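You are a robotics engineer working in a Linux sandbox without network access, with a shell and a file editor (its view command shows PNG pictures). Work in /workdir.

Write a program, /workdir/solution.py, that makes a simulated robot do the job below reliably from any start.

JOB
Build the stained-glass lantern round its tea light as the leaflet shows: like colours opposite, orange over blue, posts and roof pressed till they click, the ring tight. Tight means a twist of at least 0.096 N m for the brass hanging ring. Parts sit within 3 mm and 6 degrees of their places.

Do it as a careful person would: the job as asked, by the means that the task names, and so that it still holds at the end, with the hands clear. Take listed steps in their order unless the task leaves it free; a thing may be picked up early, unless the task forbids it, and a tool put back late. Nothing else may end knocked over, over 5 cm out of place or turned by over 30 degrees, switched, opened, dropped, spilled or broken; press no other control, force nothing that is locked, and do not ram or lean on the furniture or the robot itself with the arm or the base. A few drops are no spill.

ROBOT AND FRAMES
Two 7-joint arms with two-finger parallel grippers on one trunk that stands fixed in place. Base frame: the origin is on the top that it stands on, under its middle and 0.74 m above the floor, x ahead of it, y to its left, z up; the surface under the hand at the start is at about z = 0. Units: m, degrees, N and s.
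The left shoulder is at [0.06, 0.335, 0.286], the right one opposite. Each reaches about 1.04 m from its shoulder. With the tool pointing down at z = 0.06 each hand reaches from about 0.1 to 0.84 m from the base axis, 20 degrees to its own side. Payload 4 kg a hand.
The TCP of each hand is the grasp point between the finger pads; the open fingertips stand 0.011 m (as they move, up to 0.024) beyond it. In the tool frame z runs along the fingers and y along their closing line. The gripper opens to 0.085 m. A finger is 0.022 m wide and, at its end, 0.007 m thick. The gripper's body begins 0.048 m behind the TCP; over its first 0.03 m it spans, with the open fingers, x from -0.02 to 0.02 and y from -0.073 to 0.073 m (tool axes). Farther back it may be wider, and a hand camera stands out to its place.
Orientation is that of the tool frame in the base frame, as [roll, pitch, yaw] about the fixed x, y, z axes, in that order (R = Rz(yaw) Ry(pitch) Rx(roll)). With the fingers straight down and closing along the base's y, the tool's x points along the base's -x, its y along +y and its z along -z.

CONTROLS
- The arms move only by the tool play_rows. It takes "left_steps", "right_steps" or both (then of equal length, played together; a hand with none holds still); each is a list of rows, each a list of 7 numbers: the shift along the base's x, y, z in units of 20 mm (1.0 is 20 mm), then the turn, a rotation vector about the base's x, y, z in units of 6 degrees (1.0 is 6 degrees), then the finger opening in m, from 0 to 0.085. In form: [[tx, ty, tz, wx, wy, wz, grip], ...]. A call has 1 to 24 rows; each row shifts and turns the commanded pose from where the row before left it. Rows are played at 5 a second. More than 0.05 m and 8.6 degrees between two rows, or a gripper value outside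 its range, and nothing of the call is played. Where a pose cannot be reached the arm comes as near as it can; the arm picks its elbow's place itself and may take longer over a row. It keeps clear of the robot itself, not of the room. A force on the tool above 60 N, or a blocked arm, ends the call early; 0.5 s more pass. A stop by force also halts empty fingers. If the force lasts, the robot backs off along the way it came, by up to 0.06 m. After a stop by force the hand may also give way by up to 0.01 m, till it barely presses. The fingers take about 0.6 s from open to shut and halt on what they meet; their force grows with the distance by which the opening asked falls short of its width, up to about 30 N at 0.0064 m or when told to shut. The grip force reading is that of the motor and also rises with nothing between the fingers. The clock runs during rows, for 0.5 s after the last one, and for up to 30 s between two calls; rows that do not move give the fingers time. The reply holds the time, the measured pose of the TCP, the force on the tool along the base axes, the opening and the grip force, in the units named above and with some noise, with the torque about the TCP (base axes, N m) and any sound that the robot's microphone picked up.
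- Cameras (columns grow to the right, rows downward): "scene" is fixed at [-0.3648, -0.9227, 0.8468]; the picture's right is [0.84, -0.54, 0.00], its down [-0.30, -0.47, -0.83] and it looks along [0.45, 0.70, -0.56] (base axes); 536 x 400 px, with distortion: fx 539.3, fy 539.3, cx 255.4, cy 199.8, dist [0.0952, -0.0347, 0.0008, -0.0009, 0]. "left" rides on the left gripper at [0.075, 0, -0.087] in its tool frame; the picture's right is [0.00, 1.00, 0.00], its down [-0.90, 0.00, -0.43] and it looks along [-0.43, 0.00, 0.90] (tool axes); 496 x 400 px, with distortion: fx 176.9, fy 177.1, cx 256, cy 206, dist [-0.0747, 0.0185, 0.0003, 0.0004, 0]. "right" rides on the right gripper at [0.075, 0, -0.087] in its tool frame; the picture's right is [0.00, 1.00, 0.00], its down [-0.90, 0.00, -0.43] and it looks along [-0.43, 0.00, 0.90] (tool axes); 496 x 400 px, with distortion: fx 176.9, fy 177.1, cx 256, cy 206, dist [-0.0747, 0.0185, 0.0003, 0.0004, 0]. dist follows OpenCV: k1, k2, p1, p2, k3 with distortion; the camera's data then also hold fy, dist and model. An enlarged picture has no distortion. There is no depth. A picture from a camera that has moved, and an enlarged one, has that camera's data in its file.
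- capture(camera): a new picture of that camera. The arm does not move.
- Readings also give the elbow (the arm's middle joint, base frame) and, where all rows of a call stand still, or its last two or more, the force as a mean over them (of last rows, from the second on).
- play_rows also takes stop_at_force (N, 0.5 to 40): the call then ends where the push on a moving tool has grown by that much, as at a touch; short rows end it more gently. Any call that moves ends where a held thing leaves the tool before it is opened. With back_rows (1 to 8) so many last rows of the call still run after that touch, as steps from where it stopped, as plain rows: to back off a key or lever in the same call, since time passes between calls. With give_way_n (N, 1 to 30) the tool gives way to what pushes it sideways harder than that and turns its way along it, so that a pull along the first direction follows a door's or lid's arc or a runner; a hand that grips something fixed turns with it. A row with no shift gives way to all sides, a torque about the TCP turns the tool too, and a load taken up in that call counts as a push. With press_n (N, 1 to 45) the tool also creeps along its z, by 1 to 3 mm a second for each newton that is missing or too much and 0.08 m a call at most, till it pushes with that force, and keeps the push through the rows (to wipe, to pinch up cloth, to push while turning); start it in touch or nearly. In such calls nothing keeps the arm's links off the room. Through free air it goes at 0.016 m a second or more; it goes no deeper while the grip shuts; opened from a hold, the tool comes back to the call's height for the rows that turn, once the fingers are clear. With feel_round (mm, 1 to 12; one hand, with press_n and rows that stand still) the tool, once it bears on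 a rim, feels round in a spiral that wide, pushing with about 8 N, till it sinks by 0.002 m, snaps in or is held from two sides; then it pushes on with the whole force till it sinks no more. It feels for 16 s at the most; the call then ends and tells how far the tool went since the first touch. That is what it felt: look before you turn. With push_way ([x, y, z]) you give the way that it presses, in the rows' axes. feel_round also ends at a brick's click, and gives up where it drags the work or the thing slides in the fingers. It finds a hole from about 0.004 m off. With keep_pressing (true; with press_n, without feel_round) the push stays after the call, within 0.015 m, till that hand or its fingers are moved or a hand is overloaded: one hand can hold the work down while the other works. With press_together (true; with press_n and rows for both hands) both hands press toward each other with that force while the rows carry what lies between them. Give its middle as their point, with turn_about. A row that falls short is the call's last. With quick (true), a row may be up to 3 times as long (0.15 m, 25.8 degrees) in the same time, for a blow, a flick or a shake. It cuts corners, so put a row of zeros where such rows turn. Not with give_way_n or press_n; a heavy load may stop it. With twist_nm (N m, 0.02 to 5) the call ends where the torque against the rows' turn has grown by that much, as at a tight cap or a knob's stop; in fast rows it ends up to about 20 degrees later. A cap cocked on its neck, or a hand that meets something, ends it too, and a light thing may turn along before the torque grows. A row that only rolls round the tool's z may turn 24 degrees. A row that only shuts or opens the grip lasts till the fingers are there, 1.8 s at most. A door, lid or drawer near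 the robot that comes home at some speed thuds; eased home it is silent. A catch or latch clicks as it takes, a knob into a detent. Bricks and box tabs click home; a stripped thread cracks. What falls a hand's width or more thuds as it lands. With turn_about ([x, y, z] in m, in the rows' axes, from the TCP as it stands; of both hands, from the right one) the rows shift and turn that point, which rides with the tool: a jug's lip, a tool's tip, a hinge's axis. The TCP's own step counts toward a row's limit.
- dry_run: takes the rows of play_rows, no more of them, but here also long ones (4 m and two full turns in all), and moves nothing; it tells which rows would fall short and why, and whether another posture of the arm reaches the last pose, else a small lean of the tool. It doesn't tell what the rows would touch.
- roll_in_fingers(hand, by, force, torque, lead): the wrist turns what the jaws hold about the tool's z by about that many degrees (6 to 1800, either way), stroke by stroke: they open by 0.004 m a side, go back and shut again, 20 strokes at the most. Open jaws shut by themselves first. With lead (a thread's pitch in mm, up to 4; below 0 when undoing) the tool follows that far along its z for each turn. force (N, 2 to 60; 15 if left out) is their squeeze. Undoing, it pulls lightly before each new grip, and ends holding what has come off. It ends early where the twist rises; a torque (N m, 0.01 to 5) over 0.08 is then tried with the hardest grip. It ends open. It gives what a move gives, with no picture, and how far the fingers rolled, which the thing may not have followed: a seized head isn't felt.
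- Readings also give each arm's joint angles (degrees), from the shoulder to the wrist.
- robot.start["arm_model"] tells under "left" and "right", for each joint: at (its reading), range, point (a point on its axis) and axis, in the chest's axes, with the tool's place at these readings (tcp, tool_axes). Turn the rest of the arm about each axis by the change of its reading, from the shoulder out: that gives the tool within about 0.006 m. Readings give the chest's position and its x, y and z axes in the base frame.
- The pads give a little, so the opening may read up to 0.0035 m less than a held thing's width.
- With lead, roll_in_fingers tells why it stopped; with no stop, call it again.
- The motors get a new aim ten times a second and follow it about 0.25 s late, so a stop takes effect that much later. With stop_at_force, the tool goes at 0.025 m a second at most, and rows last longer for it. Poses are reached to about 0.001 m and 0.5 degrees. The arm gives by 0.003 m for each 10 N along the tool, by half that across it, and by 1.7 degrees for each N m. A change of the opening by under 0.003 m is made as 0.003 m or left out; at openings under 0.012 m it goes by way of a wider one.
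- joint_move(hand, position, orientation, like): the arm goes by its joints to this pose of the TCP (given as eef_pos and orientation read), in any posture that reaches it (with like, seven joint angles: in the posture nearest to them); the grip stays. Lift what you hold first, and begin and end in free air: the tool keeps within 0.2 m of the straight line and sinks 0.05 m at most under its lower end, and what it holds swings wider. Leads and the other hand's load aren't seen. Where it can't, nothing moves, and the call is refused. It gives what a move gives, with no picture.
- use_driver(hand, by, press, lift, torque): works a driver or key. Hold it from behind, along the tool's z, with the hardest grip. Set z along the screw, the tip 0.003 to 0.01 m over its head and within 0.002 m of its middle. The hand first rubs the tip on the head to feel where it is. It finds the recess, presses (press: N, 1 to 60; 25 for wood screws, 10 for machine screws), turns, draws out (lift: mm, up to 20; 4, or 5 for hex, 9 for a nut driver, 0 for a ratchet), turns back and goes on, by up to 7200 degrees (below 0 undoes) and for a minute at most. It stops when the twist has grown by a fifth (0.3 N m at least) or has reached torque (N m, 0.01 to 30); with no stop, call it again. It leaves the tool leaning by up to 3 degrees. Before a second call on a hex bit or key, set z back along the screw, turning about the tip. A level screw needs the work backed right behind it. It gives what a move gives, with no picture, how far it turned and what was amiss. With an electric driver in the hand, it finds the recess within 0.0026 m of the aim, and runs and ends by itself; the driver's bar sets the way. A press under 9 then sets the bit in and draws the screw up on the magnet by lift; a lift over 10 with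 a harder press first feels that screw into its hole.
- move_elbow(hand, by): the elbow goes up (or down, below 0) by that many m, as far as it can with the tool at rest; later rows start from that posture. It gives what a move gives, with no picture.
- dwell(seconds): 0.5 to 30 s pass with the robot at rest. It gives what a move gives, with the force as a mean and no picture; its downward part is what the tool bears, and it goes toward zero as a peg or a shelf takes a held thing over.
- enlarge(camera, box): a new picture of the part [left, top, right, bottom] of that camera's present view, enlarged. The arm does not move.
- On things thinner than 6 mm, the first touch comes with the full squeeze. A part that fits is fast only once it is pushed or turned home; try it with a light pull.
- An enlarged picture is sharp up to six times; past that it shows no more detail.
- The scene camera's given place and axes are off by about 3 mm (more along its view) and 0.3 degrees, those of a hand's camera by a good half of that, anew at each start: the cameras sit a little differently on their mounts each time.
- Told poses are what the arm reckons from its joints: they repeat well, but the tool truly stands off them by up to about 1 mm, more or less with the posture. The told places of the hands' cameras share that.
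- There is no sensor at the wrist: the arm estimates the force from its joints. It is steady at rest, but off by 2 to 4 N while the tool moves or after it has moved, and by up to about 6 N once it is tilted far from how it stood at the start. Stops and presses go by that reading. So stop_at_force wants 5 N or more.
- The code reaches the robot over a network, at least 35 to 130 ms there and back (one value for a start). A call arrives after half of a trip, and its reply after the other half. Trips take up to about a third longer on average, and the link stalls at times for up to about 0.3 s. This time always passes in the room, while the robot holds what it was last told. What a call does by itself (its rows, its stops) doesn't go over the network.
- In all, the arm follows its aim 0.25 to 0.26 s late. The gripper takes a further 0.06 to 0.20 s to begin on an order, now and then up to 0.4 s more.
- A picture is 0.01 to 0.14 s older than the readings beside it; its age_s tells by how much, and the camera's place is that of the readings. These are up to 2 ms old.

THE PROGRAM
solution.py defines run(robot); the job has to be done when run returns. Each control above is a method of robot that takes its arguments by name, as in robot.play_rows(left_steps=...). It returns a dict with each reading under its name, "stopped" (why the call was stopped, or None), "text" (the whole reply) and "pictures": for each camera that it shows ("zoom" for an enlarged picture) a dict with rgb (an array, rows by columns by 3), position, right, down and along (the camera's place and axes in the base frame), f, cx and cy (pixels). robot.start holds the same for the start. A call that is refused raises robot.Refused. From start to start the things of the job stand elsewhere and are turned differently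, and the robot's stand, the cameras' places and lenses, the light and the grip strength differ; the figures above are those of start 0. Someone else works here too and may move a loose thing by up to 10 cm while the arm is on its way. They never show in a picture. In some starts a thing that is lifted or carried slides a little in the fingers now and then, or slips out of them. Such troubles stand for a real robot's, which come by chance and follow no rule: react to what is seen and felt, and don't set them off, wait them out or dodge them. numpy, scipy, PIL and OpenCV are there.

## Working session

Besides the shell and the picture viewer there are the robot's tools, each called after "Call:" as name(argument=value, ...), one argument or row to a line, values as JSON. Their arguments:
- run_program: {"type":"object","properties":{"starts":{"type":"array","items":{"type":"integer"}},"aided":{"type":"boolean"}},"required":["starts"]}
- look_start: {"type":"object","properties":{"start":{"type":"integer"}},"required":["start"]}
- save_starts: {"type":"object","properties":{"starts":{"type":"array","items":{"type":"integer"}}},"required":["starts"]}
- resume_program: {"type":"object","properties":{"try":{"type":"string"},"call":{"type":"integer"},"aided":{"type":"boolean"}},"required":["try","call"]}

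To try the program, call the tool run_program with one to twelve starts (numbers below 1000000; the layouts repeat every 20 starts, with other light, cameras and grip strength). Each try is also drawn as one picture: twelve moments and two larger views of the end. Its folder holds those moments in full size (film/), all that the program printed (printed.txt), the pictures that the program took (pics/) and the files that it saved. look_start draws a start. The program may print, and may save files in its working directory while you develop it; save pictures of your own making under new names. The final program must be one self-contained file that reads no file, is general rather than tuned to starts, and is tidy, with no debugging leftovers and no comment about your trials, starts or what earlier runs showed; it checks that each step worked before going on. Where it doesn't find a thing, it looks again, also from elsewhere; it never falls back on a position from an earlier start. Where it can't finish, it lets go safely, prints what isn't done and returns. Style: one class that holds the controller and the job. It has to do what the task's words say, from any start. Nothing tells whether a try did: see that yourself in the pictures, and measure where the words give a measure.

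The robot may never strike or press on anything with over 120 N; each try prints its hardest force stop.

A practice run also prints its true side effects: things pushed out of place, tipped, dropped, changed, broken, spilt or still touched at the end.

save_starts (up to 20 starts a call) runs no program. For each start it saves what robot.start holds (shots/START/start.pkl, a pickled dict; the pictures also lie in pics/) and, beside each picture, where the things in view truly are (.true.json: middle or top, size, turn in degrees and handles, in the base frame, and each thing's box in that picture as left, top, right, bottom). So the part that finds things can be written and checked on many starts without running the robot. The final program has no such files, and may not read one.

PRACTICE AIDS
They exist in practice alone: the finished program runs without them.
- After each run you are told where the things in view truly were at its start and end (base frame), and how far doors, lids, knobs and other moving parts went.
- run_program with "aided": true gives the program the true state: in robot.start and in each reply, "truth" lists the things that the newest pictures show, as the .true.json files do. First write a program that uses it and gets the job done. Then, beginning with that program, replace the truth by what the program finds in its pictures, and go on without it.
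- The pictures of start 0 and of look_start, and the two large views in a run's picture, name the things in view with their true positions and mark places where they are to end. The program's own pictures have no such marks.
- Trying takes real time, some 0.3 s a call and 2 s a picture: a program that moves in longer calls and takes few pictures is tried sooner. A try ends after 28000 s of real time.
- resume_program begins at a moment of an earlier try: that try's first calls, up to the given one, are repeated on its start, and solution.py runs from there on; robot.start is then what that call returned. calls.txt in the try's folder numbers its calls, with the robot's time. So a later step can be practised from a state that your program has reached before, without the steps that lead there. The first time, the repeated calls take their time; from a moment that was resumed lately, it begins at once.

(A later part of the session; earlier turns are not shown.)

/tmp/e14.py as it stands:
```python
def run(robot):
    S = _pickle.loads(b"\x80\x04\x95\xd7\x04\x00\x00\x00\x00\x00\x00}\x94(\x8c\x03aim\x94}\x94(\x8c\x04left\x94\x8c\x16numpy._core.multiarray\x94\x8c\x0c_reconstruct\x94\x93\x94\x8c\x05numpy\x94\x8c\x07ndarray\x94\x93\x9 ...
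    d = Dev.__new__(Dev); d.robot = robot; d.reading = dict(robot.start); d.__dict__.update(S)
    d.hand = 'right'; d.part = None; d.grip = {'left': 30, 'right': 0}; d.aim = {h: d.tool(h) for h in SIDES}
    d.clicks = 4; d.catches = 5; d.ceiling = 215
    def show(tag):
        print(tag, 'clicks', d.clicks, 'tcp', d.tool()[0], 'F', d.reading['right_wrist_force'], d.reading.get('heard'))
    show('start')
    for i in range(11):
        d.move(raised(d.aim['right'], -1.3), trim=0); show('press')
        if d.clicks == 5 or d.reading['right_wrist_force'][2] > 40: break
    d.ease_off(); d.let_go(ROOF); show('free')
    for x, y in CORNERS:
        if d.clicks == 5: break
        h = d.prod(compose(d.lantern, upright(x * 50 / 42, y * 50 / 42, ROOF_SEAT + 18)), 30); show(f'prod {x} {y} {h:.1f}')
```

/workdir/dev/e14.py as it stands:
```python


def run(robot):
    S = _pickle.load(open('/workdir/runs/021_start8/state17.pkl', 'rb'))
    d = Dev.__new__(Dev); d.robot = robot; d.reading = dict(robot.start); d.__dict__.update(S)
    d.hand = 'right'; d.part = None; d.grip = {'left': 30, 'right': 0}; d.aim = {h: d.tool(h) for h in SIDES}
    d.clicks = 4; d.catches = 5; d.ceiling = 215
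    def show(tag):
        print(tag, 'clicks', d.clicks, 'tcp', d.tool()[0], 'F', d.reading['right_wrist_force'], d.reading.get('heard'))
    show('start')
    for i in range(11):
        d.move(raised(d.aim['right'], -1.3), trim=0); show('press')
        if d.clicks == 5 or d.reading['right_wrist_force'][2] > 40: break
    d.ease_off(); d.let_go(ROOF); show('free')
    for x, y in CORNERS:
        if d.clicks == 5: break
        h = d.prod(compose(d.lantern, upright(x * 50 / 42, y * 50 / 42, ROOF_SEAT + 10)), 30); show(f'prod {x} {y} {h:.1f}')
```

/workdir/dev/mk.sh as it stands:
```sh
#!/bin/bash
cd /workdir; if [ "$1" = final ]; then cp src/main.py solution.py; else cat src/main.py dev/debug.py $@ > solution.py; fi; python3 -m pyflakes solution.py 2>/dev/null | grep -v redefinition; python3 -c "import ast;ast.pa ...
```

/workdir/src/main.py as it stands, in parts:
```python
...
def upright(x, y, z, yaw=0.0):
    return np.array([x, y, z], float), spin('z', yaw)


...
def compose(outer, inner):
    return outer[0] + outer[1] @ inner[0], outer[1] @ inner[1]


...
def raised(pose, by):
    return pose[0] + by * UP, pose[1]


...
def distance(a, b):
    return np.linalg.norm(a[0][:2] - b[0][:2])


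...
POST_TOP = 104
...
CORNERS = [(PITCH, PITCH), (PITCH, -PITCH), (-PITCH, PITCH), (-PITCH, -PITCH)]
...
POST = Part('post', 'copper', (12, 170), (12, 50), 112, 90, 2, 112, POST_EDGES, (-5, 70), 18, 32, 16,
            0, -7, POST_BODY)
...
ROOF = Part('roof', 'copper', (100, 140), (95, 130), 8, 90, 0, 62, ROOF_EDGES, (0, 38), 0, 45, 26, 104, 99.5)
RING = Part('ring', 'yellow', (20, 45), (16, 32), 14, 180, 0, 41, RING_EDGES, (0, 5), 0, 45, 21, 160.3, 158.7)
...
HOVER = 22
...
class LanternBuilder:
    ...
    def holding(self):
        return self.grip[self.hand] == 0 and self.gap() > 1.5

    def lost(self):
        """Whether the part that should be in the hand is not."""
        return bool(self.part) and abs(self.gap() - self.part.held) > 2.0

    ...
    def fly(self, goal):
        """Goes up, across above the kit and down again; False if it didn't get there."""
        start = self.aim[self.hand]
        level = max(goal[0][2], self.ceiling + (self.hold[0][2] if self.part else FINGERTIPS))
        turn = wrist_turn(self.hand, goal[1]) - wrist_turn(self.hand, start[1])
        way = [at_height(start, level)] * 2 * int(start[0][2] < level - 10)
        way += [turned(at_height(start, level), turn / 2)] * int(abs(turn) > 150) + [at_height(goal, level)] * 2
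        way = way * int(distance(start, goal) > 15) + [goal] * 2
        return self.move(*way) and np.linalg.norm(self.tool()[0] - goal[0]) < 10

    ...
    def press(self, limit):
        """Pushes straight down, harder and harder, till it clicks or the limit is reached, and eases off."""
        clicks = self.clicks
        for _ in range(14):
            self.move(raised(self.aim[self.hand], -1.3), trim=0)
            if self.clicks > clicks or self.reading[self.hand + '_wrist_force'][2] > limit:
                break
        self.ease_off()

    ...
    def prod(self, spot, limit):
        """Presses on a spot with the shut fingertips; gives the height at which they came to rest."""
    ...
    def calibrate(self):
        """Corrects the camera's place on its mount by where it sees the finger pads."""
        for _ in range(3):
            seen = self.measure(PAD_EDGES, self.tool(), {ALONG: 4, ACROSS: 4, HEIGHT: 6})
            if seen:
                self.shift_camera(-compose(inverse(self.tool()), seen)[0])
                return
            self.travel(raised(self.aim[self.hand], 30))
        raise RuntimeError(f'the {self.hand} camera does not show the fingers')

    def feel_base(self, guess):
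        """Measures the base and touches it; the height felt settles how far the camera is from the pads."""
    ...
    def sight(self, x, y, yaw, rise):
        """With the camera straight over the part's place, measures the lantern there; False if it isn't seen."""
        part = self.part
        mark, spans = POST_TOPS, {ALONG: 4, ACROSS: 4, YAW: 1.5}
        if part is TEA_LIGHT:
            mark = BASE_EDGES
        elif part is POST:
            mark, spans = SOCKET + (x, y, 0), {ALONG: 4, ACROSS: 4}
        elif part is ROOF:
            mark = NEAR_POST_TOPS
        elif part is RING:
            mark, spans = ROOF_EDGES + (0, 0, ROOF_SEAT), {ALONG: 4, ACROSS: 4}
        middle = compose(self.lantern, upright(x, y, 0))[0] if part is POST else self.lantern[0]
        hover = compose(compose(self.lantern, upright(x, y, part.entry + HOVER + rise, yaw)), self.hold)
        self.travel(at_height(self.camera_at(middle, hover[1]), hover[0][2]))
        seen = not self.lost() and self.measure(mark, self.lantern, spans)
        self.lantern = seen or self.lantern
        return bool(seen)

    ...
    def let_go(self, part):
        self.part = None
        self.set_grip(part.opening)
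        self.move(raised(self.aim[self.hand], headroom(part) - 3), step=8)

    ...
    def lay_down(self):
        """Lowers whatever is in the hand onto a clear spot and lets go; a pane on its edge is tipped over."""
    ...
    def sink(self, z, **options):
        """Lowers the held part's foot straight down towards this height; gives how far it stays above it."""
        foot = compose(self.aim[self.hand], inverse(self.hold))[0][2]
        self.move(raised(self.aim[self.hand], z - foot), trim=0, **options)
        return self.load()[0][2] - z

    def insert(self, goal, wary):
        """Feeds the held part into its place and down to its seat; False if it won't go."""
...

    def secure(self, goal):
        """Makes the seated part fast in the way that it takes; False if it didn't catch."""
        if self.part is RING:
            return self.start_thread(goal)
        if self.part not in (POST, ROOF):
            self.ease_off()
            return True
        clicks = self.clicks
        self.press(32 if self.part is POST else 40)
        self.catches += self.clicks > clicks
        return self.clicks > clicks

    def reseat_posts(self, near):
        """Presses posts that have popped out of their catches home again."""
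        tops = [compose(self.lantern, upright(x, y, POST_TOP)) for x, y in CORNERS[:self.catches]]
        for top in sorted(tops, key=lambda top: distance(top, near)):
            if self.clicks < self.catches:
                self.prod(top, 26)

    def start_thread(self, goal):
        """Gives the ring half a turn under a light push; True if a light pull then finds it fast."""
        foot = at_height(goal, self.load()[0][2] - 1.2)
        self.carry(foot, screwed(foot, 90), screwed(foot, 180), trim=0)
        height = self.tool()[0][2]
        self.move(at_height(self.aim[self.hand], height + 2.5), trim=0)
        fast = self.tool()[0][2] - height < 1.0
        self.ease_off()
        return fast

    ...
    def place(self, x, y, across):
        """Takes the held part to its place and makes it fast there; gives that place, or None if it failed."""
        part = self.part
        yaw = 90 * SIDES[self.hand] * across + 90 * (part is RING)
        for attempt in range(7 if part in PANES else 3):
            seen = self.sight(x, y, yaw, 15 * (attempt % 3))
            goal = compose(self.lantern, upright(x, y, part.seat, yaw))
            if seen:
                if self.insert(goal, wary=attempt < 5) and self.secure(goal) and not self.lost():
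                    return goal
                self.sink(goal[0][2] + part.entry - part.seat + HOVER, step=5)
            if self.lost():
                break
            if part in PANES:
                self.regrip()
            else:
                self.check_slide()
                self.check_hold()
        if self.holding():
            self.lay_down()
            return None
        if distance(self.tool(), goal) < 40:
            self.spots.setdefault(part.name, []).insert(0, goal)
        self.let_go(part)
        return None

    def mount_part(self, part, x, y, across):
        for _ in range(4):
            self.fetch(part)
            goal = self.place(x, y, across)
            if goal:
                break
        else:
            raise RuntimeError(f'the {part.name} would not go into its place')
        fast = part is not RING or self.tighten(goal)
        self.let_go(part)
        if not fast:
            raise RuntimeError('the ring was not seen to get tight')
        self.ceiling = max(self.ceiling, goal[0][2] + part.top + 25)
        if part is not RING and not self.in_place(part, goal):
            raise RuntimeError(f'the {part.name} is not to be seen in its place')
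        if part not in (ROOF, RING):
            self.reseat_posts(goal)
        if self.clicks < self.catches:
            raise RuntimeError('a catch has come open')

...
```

Call:
resume_program(
  try="021_start8",
  call=566,
  aided=true,
)

```text
start 8: the program crashed; ended at 744 s after 11 calls; force stops 0; side effects: gl roof is still touched; picture: runs/022_start8/film.png
truly, at the start (base frame, m): white tea light middle [0.32, 0.2, 0.023], turned -90.0 degrees; tall blue pane middle [0.213, 0.065, 0.045], turned 0.0 degrees; grey glazing bar middle [0.213, 0.245, 0.028], turned 0.0 degrees; short orange pane middle [0.213, -0.165, 0.035], turned 0.0 degrees; tall blue pane middle [0.213, 0.11, 0.045], turned 0.0 degrees; grey glazing bar middle [0.213, 0.285, 0.028], turned 0.0 degrees; short orange pane middle [0.213, -0.21, 0.035], turned 0.0 degrees; tall green pane middle [0.213, 0.155, 0.045], turned 0.0 degrees; grey glazing bar middle [0.213, 0.325, 0.028], turned 0.0 degrees; short red pane middle [0.213, -0.255, 0.035], turned 0.0 degrees; tall green pane middle [0.213, 0.2, 0.045], turned 0.0 degrees; grey glazing bar middle [0.213, 0.365, 0.028], turned 0.0 degrees; short red pane middle [0.213, -0.3, 0.035], turned 0.0 degrees; grooved lantern post middle [0.273, -0.365, 0.073], turned -90.0 degrees; grooved lantern post middle [0.273, -0.425, 0.073], turned -90.0 degrees; grooved lantern post middle [0.217, -0.365, 0.073], turned -90.0 degrees
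truly, at the end (base frame, m): white tea light middle [0.231, -0.051, 0.037], turned -90.0 degrees; tall blue pane middle [0.188, -0.05, 0.059], turned 90.0 degrees; grey glazing bar middle [0.272, -0.05, 0.09], turned 90.0 degrees; short orange pane middle [0.188, -0.05, 0.111], turned -90.0 degrees; tall blue pane middle [0.272, -0.05, 0.059], turned 90.0 degrees; grey glazing bar middle [0.188, -0.05, 0.09], turned 90.0 degrees; short orange pane middle [0.272, -0.05, 0.111], turned -90.0 degrees; tall green pane middle [0.23, -0.008, 0.059], turned 0.0 degrees; grey glazing bar middle [0.231, -0.092, 0.09], turned 0.0 degrees; short red pane middle [0.231, -0.092, 0.111], turned 0.0 degrees; tall green pane middle [0.23, -0.092, 0.059], turned 0.0 degrees; grey glazing bar middle [0.23, -0.008, 0.09], turned 0.0 degrees; short red pane middle [0.23, -0.008, 0.111], turned 0.0 degrees; grooved lantern post middle [0.273, -0.008, 0.077], turned -90.0 degrees; grooved lantern post middle [0.188, -0.008, 0.077], turned -90.0 degrees; grooved lantern post middle [0.188, -0.092, 0.077], turned -90.0 degrees
start clicks 4 tcp [229.6 -50.4 189.3] F [-3.0, -0.1, 0.7] None
press clicks 4 tcp [229.6 -50.4 189.3] F [-3.1, -0.6, 3.5] None
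press clicks 4 tcp [229.6 -50.4 189.2] F [-3.2, -1.3, 6.2] None
press clicks 4 tcp [229.7 -50.4 189.2] F [-3.4, -2.0, 9.0] None
press clicks 4 tcp [229.7 -50.4 189.2] F [-3.6, -2.7, 11.7] None
press clicks 4 tcp [229.7 -50.3 189.2] F [-3.8, -4.0, 17.4] None
press clicks 4 tcp [229.7 -50.3 189.2] F [-4.0, -4.7, 20.0] None
press clicks 4 tcp [229.7 -50.3 189. ] F [-4.4, -5.0, 22.1] None
press clicks 4 tcp [230.  -50.3 187.2] F [-3.4, -3.4, 20.9] None
press clicks 4 tcp [230.1 -50.3 186.8] F [-3.4, -3.7, 23.2] None
press clicks 4 tcp [230.1 -50.2 186.8] F [-3.6, -4.4, 27.0] None
press clicks 4 tcp [230.1 -50.2 186.8] F [-3.7, -5.1, 29.7] None
Traceback (most recent call last):
  File "solution.py", line 1328, in run
    d.ease_off(); d.let_go(ROOF); show('free')
    ~~~~~~~~~~^^
  File "solution.py", line 1291, in g
    h0 = self.hold
         ^^^^^^^^^
AttributeError: 'Dev' object has no attribute 'hold'
```

```bash
cd /workdir; sed -i "s/d.hand = 'right'; d.part = None;/d.hand = 'right'; d.part = None; d.hold = grip_on(ROOF);/; s/for i in range(11)/for i in range(16)/" /tmp/e14.py; sed -i "s/def show(tag):/def show(tag):\n        if 'prod' in tag: print([(t['name'][-6:], t['centre'], t['tilt']) for t in d.call('capture', camera='right').get('truth', []) if 'post' in t['name'] or 'roof' in t['name']])/" /tmp/e14.py; dev/mk.sh /tmp/e14.py
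```

```text
(no output)
```

Call:
resume_program(
  try="021_start8",
  call=566,
  aided=true,
)

```text
start 8: the program ran to its end; ended at 809 s after 79 calls; force stops 0; side effects: none; picture: runs/023_start8/film.png
truly, at the start (base frame, m): white tea light middle [0.32, 0.2, 0.023], turned -90.0 degrees; tall blue pane middle [0.213, 0.065, 0.045], turned 0.0 degrees; grey glazing bar middle [0.213, 0.245, 0.028], turned 0.0 degrees; short orange pane middle [0.213, -0.165, 0.035], turned 0.0 degrees; tall blue pane middle [0.213, 0.11, 0.045], turned 0.0 degrees; grey glazing bar middle [0.213, 0.285, 0.028], turned 0.0 degrees; short orange pane middle [0.213, -0.21, 0.035], turned 0.0 degrees; tall green pane middle [0.213, 0.155, 0.045], turned 0.0 degrees; grey glazing bar middle [0.213, 0.325, 0.028], turned 0.0 degrees; short red pane middle [0.213, -0.255, 0.035], turned 0.0 degrees; tall green pane middle [0.213, 0.2, 0.045], turned 0.0 degrees; grey glazing bar middle [0.213, 0.365, 0.028], turned 0.0 degrees; short red pane middle [0.213, -0.3, 0.035], turned 0.0 degrees; grooved lantern post middle [0.273, -0.365, 0.073], turned -90.0 degrees; grooved lantern post middle [0.273, -0.425, 0.073], turned -90.0 degrees; grooved lantern post middle [0.217, -0.365, 0.073], turned -90.0 degrees
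truly, at the end (base frame, m): tall blue pane middle [0.188, -0.051, 0.059], turned 90.0 degrees; short orange pane middle [0.188, -0.05, 0.111], turned -90.0 degrees; grey glazing bar middle [0.188, -0.05, 0.09], turned 90.0 degrees; tall green pane middle [0.23, -0.008, 0.059], turned 0.0 degrees; grey glazing bar middle [0.23, -0.008, 0.09], turned 0.0 degrees; short red pane middle [0.23, -0.008, 0.111], turned 0.0 degrees; grooved lantern post middle [0.272, -0.008, 0.077], turned -90.0 degrees; grooved lantern post middle [0.188, -0.008, 0.077], turned -90.0 degrees; grooved lantern post middle [0.188, -0.092, 0.077], turned -90.0 degrees; copper lantern roof middle [0.23, -0.05, 0.158], turned -89.0 degrees; brass hanging ring middle [0.32, 0.28, 0.036], turned -90.0 degrees; copper lantern foot middle [0.23, -0.05, 0.025], turned -90.0 degrees; lantern kit board middle [0.275, -0.05, 0.02], turned -90.0 degrees; lantern leaflet middle [0.508, 0.191, 0.133], turned -89.0 degrees; kitchen scale tare button middle [0.194, 0.595, 0.159], slid to -0.0 (shut 0.0, open 0.002); toaster browning dial middle [0.422, 0.65, 0.178], turned to 100.0 degrees (shut 0.0, open 250.0)
truly, parts that move: kitchen scale tare button slides from 0 (shut) to 2 (open) mm: -0 at the start, -0 to -0 on the way, -0 at the end; toaster browning dial turns from 0 (shut) to 250 (open) degrees: 100 at the start, 100 to 100 on the way, 100 at the end
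start clicks 4 tcp [229.6 -50.4 189.3] F [-3.0, -0.1, 0.7] None
press clicks 4 tcp [229.6 -50.4 189.3] F [-3.1, -0.6, 3.5] None
press clicks 4 tcp [229.6 -50.4 189.2] F [-3.2, -1.3, 6.2] None
press clicks 4 tcp [229.7 -50.4 189.2] F [-3.4, -2.0, 9.0] None
press clicks 4 tcp [229.7 -50.4 189.2] F [-3.6, -2.7, 11.7] None
press clicks 4 tcp [229.7 -50.3 189.2] F [-3.8, -4.0, 17.4] None
press clicks 4 tcp [229.7 -50.3 189.2] F [-4.0, -4.7, 20.0] None
press clicks 4 tcp [229.7 -50.3 189. ] F [-4.4, -5.0, 22.1] None
press clicks 4 tcp [230.  -50.3 187.2] F [-3.4, -3.4, 20.9] None
press clicks 4 tcp [230.1 -50.3 186.8] F [-3.4, -3.7, 23.2] None
press clicks 4 tcp [230.1 -50.2 186.8] F [-3.6, -4.4, 27.0] None
press clicks 4 tcp [230.1 -50.2 186.8] F [-3.8, -5.1, 29.7] None
press clicks 4 tcp [230.1 -50.1 186.7] F [-4.0, -6.4, 35.1] None
press clicks 4 tcp [230.1 -50.1 186.7] F [-4.0, -7.1, 37.9] None
press clicks 4 tcp [230.  -50.  186.7] F [-4.2, -7.6, 40.7] None
free clicks 4 tcp [230.2 -51.1 222.8] F [2.1, -0.5, -2.9] None
[('n post', [0.272, -0.008, 0.077], 0), ('n post', [0.188, -0.008, 0.077], 0), ('n post', [0.188, -0.092, 0.077], 0), ('n roof', [0.23, -0.05, 0.158], 0)]
prod 42 42 139.7 clicks 4 tcp [280.7  -1.1 179.3] F [1.5, -1.7, -2.2] None
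[('n post', [0.272, -0.008, 0.077], 0), ('n post', [0.188, -0.008, 0.077], 0), ('n post', [0.188, -0.092, 0.077], 0), ('n roof', [0.23, -0.05, 0.158], 0)]
prod 42 -42 141.1 clicks 4 tcp [ 279.  -100.4  179.1] F [0.2, -0.2, -0.8] None
[('n post', [0.272, -0.008, 0.077], 0), ('n post', [0.188, -0.008, 0.077], 0), ('n post', [0.188, -0.092, 0.077], 0), ('n roof', [0.23, -0.05, 0.158], 0)]
prod -42 42 139.2 clicks 4 tcp [180.3  -1.2 179.7] F [1.7, 0.0, 0.5] None
[('n post', [0.272, -0.008, 0.077], 0), ('n post', [0.188, -0.008, 0.077], 0), ('n post', [0.188, -0.092, 0.077], 0), ('n roof', [0.23, -0.05, 0.158], 0)]
prod -42 -42 141.7 clicks 4 tcp [ 179.7 -100.1  179.7] F [0.7, 0.4, -2.2] None
```

```bash
cd /workdir; python3 - <<'EOF'
p='src/main.py'; s=open(p).read()
def rep(a,b):
    global s
    assert s.count(a)==1,(s.count(a),a); s=s.replace(a,b)
rep('''        """Pushes straight down, harder and harder, till it clicks or the limit is reached, and eases off."""''',
'''        """Pushes straight down, harder and harder, till a catch is heard or the limit is reached, and eases off."""''')
rep('''            if self.clicks > clicks or self.reading''','''            if self.clicks != clicks or self.reading''')
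rep('''        start = self.aim[self.hand]
        pushed = part in (POST, ROOF, RING)
''','''        if part is ROOF:
            return self.clicks >= self.catches
        start = self.aim[self.hand]
        pushed = part in (POST, RING)
''')
a=s.index('    def secure(self'); b=s.index('    def start_thread(self')
s=s[:a]+'''    def secure(self, goal):
        """Makes the seated part fast in the way that it takes; False if it didn't catch.

        The roof is let go before it is pressed, so that it centres itself and doesn't lever a post out."""
        part, clicks = self.part, self.clicks
        if part is RING:
            return self.start_thread(goal)
        if part is POST:
            self.press(32)
        elif part is ROOF:
            self.let_go(part)
            self.prod(raised(goal, part.top), 40)
        else:
            return True
        self.catches += self.clicks > clicks
        return self.clicks > clicks

    def reseat_posts(self, near):
        """Presses posts that have popped out of their catches home again, as long as the roof is off."""
        tops = [compose(self.lantern, upright(x, y, POST_TOP)) for x, y in CORNERS[:self.catches]]
        for top in sorted(tops, key=lambda top: distance(top, near)):
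            if self.clicks < self.catches <= len(CORNERS):
                self.prod(top, 26)

'''+s[b:]
rep('''            if seen:
                if self.insert(goal, wary=attempt < 5) and self.secure(goal) and not self.lost():
                    return goal
                self.sink(goal[0][2] + part.entry - part.seat + HOVER, step=5)
            if self.lost():
                break
''','''            if seen and self.insert(goal, wary=attempt < 5) and self.secure(goal) and not self.lost():
                return goal
            if self.holding():
                self.sink(goal[0][2] + part.entry - part.seat + HOVER, step=5)
            if not self.holding() or part is ROOF and self.clicks < self.catches:
                break
''')
rep('''        if self.holding():
            self.lay_down()
            return None
''','''        if self.holding():
            self.lay_down()
            self.reseat_posts(goal)
            return None
''')
rep('''        if part not in (ROOF, RING):
            self.reseat_posts(goal)
''','''        self.reseat_posts(goal)
''')
open(p,'w').write(s)
EOF
grep -n "def place" -A32 src/main.py; dev/mk.sh
```

```text
1149:    def place(self, x, y, across):
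1150-        """Takes the held part to its place and makes it fast there; gives that place, or None if it failed."""
1151-        part = self.part
1152-        yaw = 90 * SIDES[self.hand] * across + 90 * (part is RING)
1153-        for attempt in range(7 if part in PANES else 3):
1154-            seen = self.sight(x, y, yaw, 15 * (attempt % 3))
1155-            goal = compose(self.lantern, upright(x, y, part.seat, yaw))
1156-            if seen and self.insert(goal, wary=attempt < 5) and self.secure(goal) and not self.lost():
1157-                return goal
1158-            if self.holding():
1159-                self.sink(goal[0][2] + part.entry - part.seat + HOVER, step=5)
1160-            if not self.holding() or part is ROOF and self.clicks < self.catches:
1161-                break
1162-            if part in PANES:
1163-                self.regrip()
1164-            else:
1165-                self.check_slide()
1166-                self.check_hold()
1167-        if self.holding():
1168-            self.lay_down()
1169-            self.reseat_posts(goal)
1170-            return None
1171-        if distance(self.tool(), goal) < 40:
1172-            self.spots.setdefault(part.name, []).insert(0, goal)
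1173-        self.let_go(part)
1174-        return None
1175-
1176-    def mount_part(self, part, x, y, across):
1177-        for _ in range(4):
1178-            self.fetch(part)
1179-            goal = self.place(x, y, across)
1180-            if goal:
1181-                break
```

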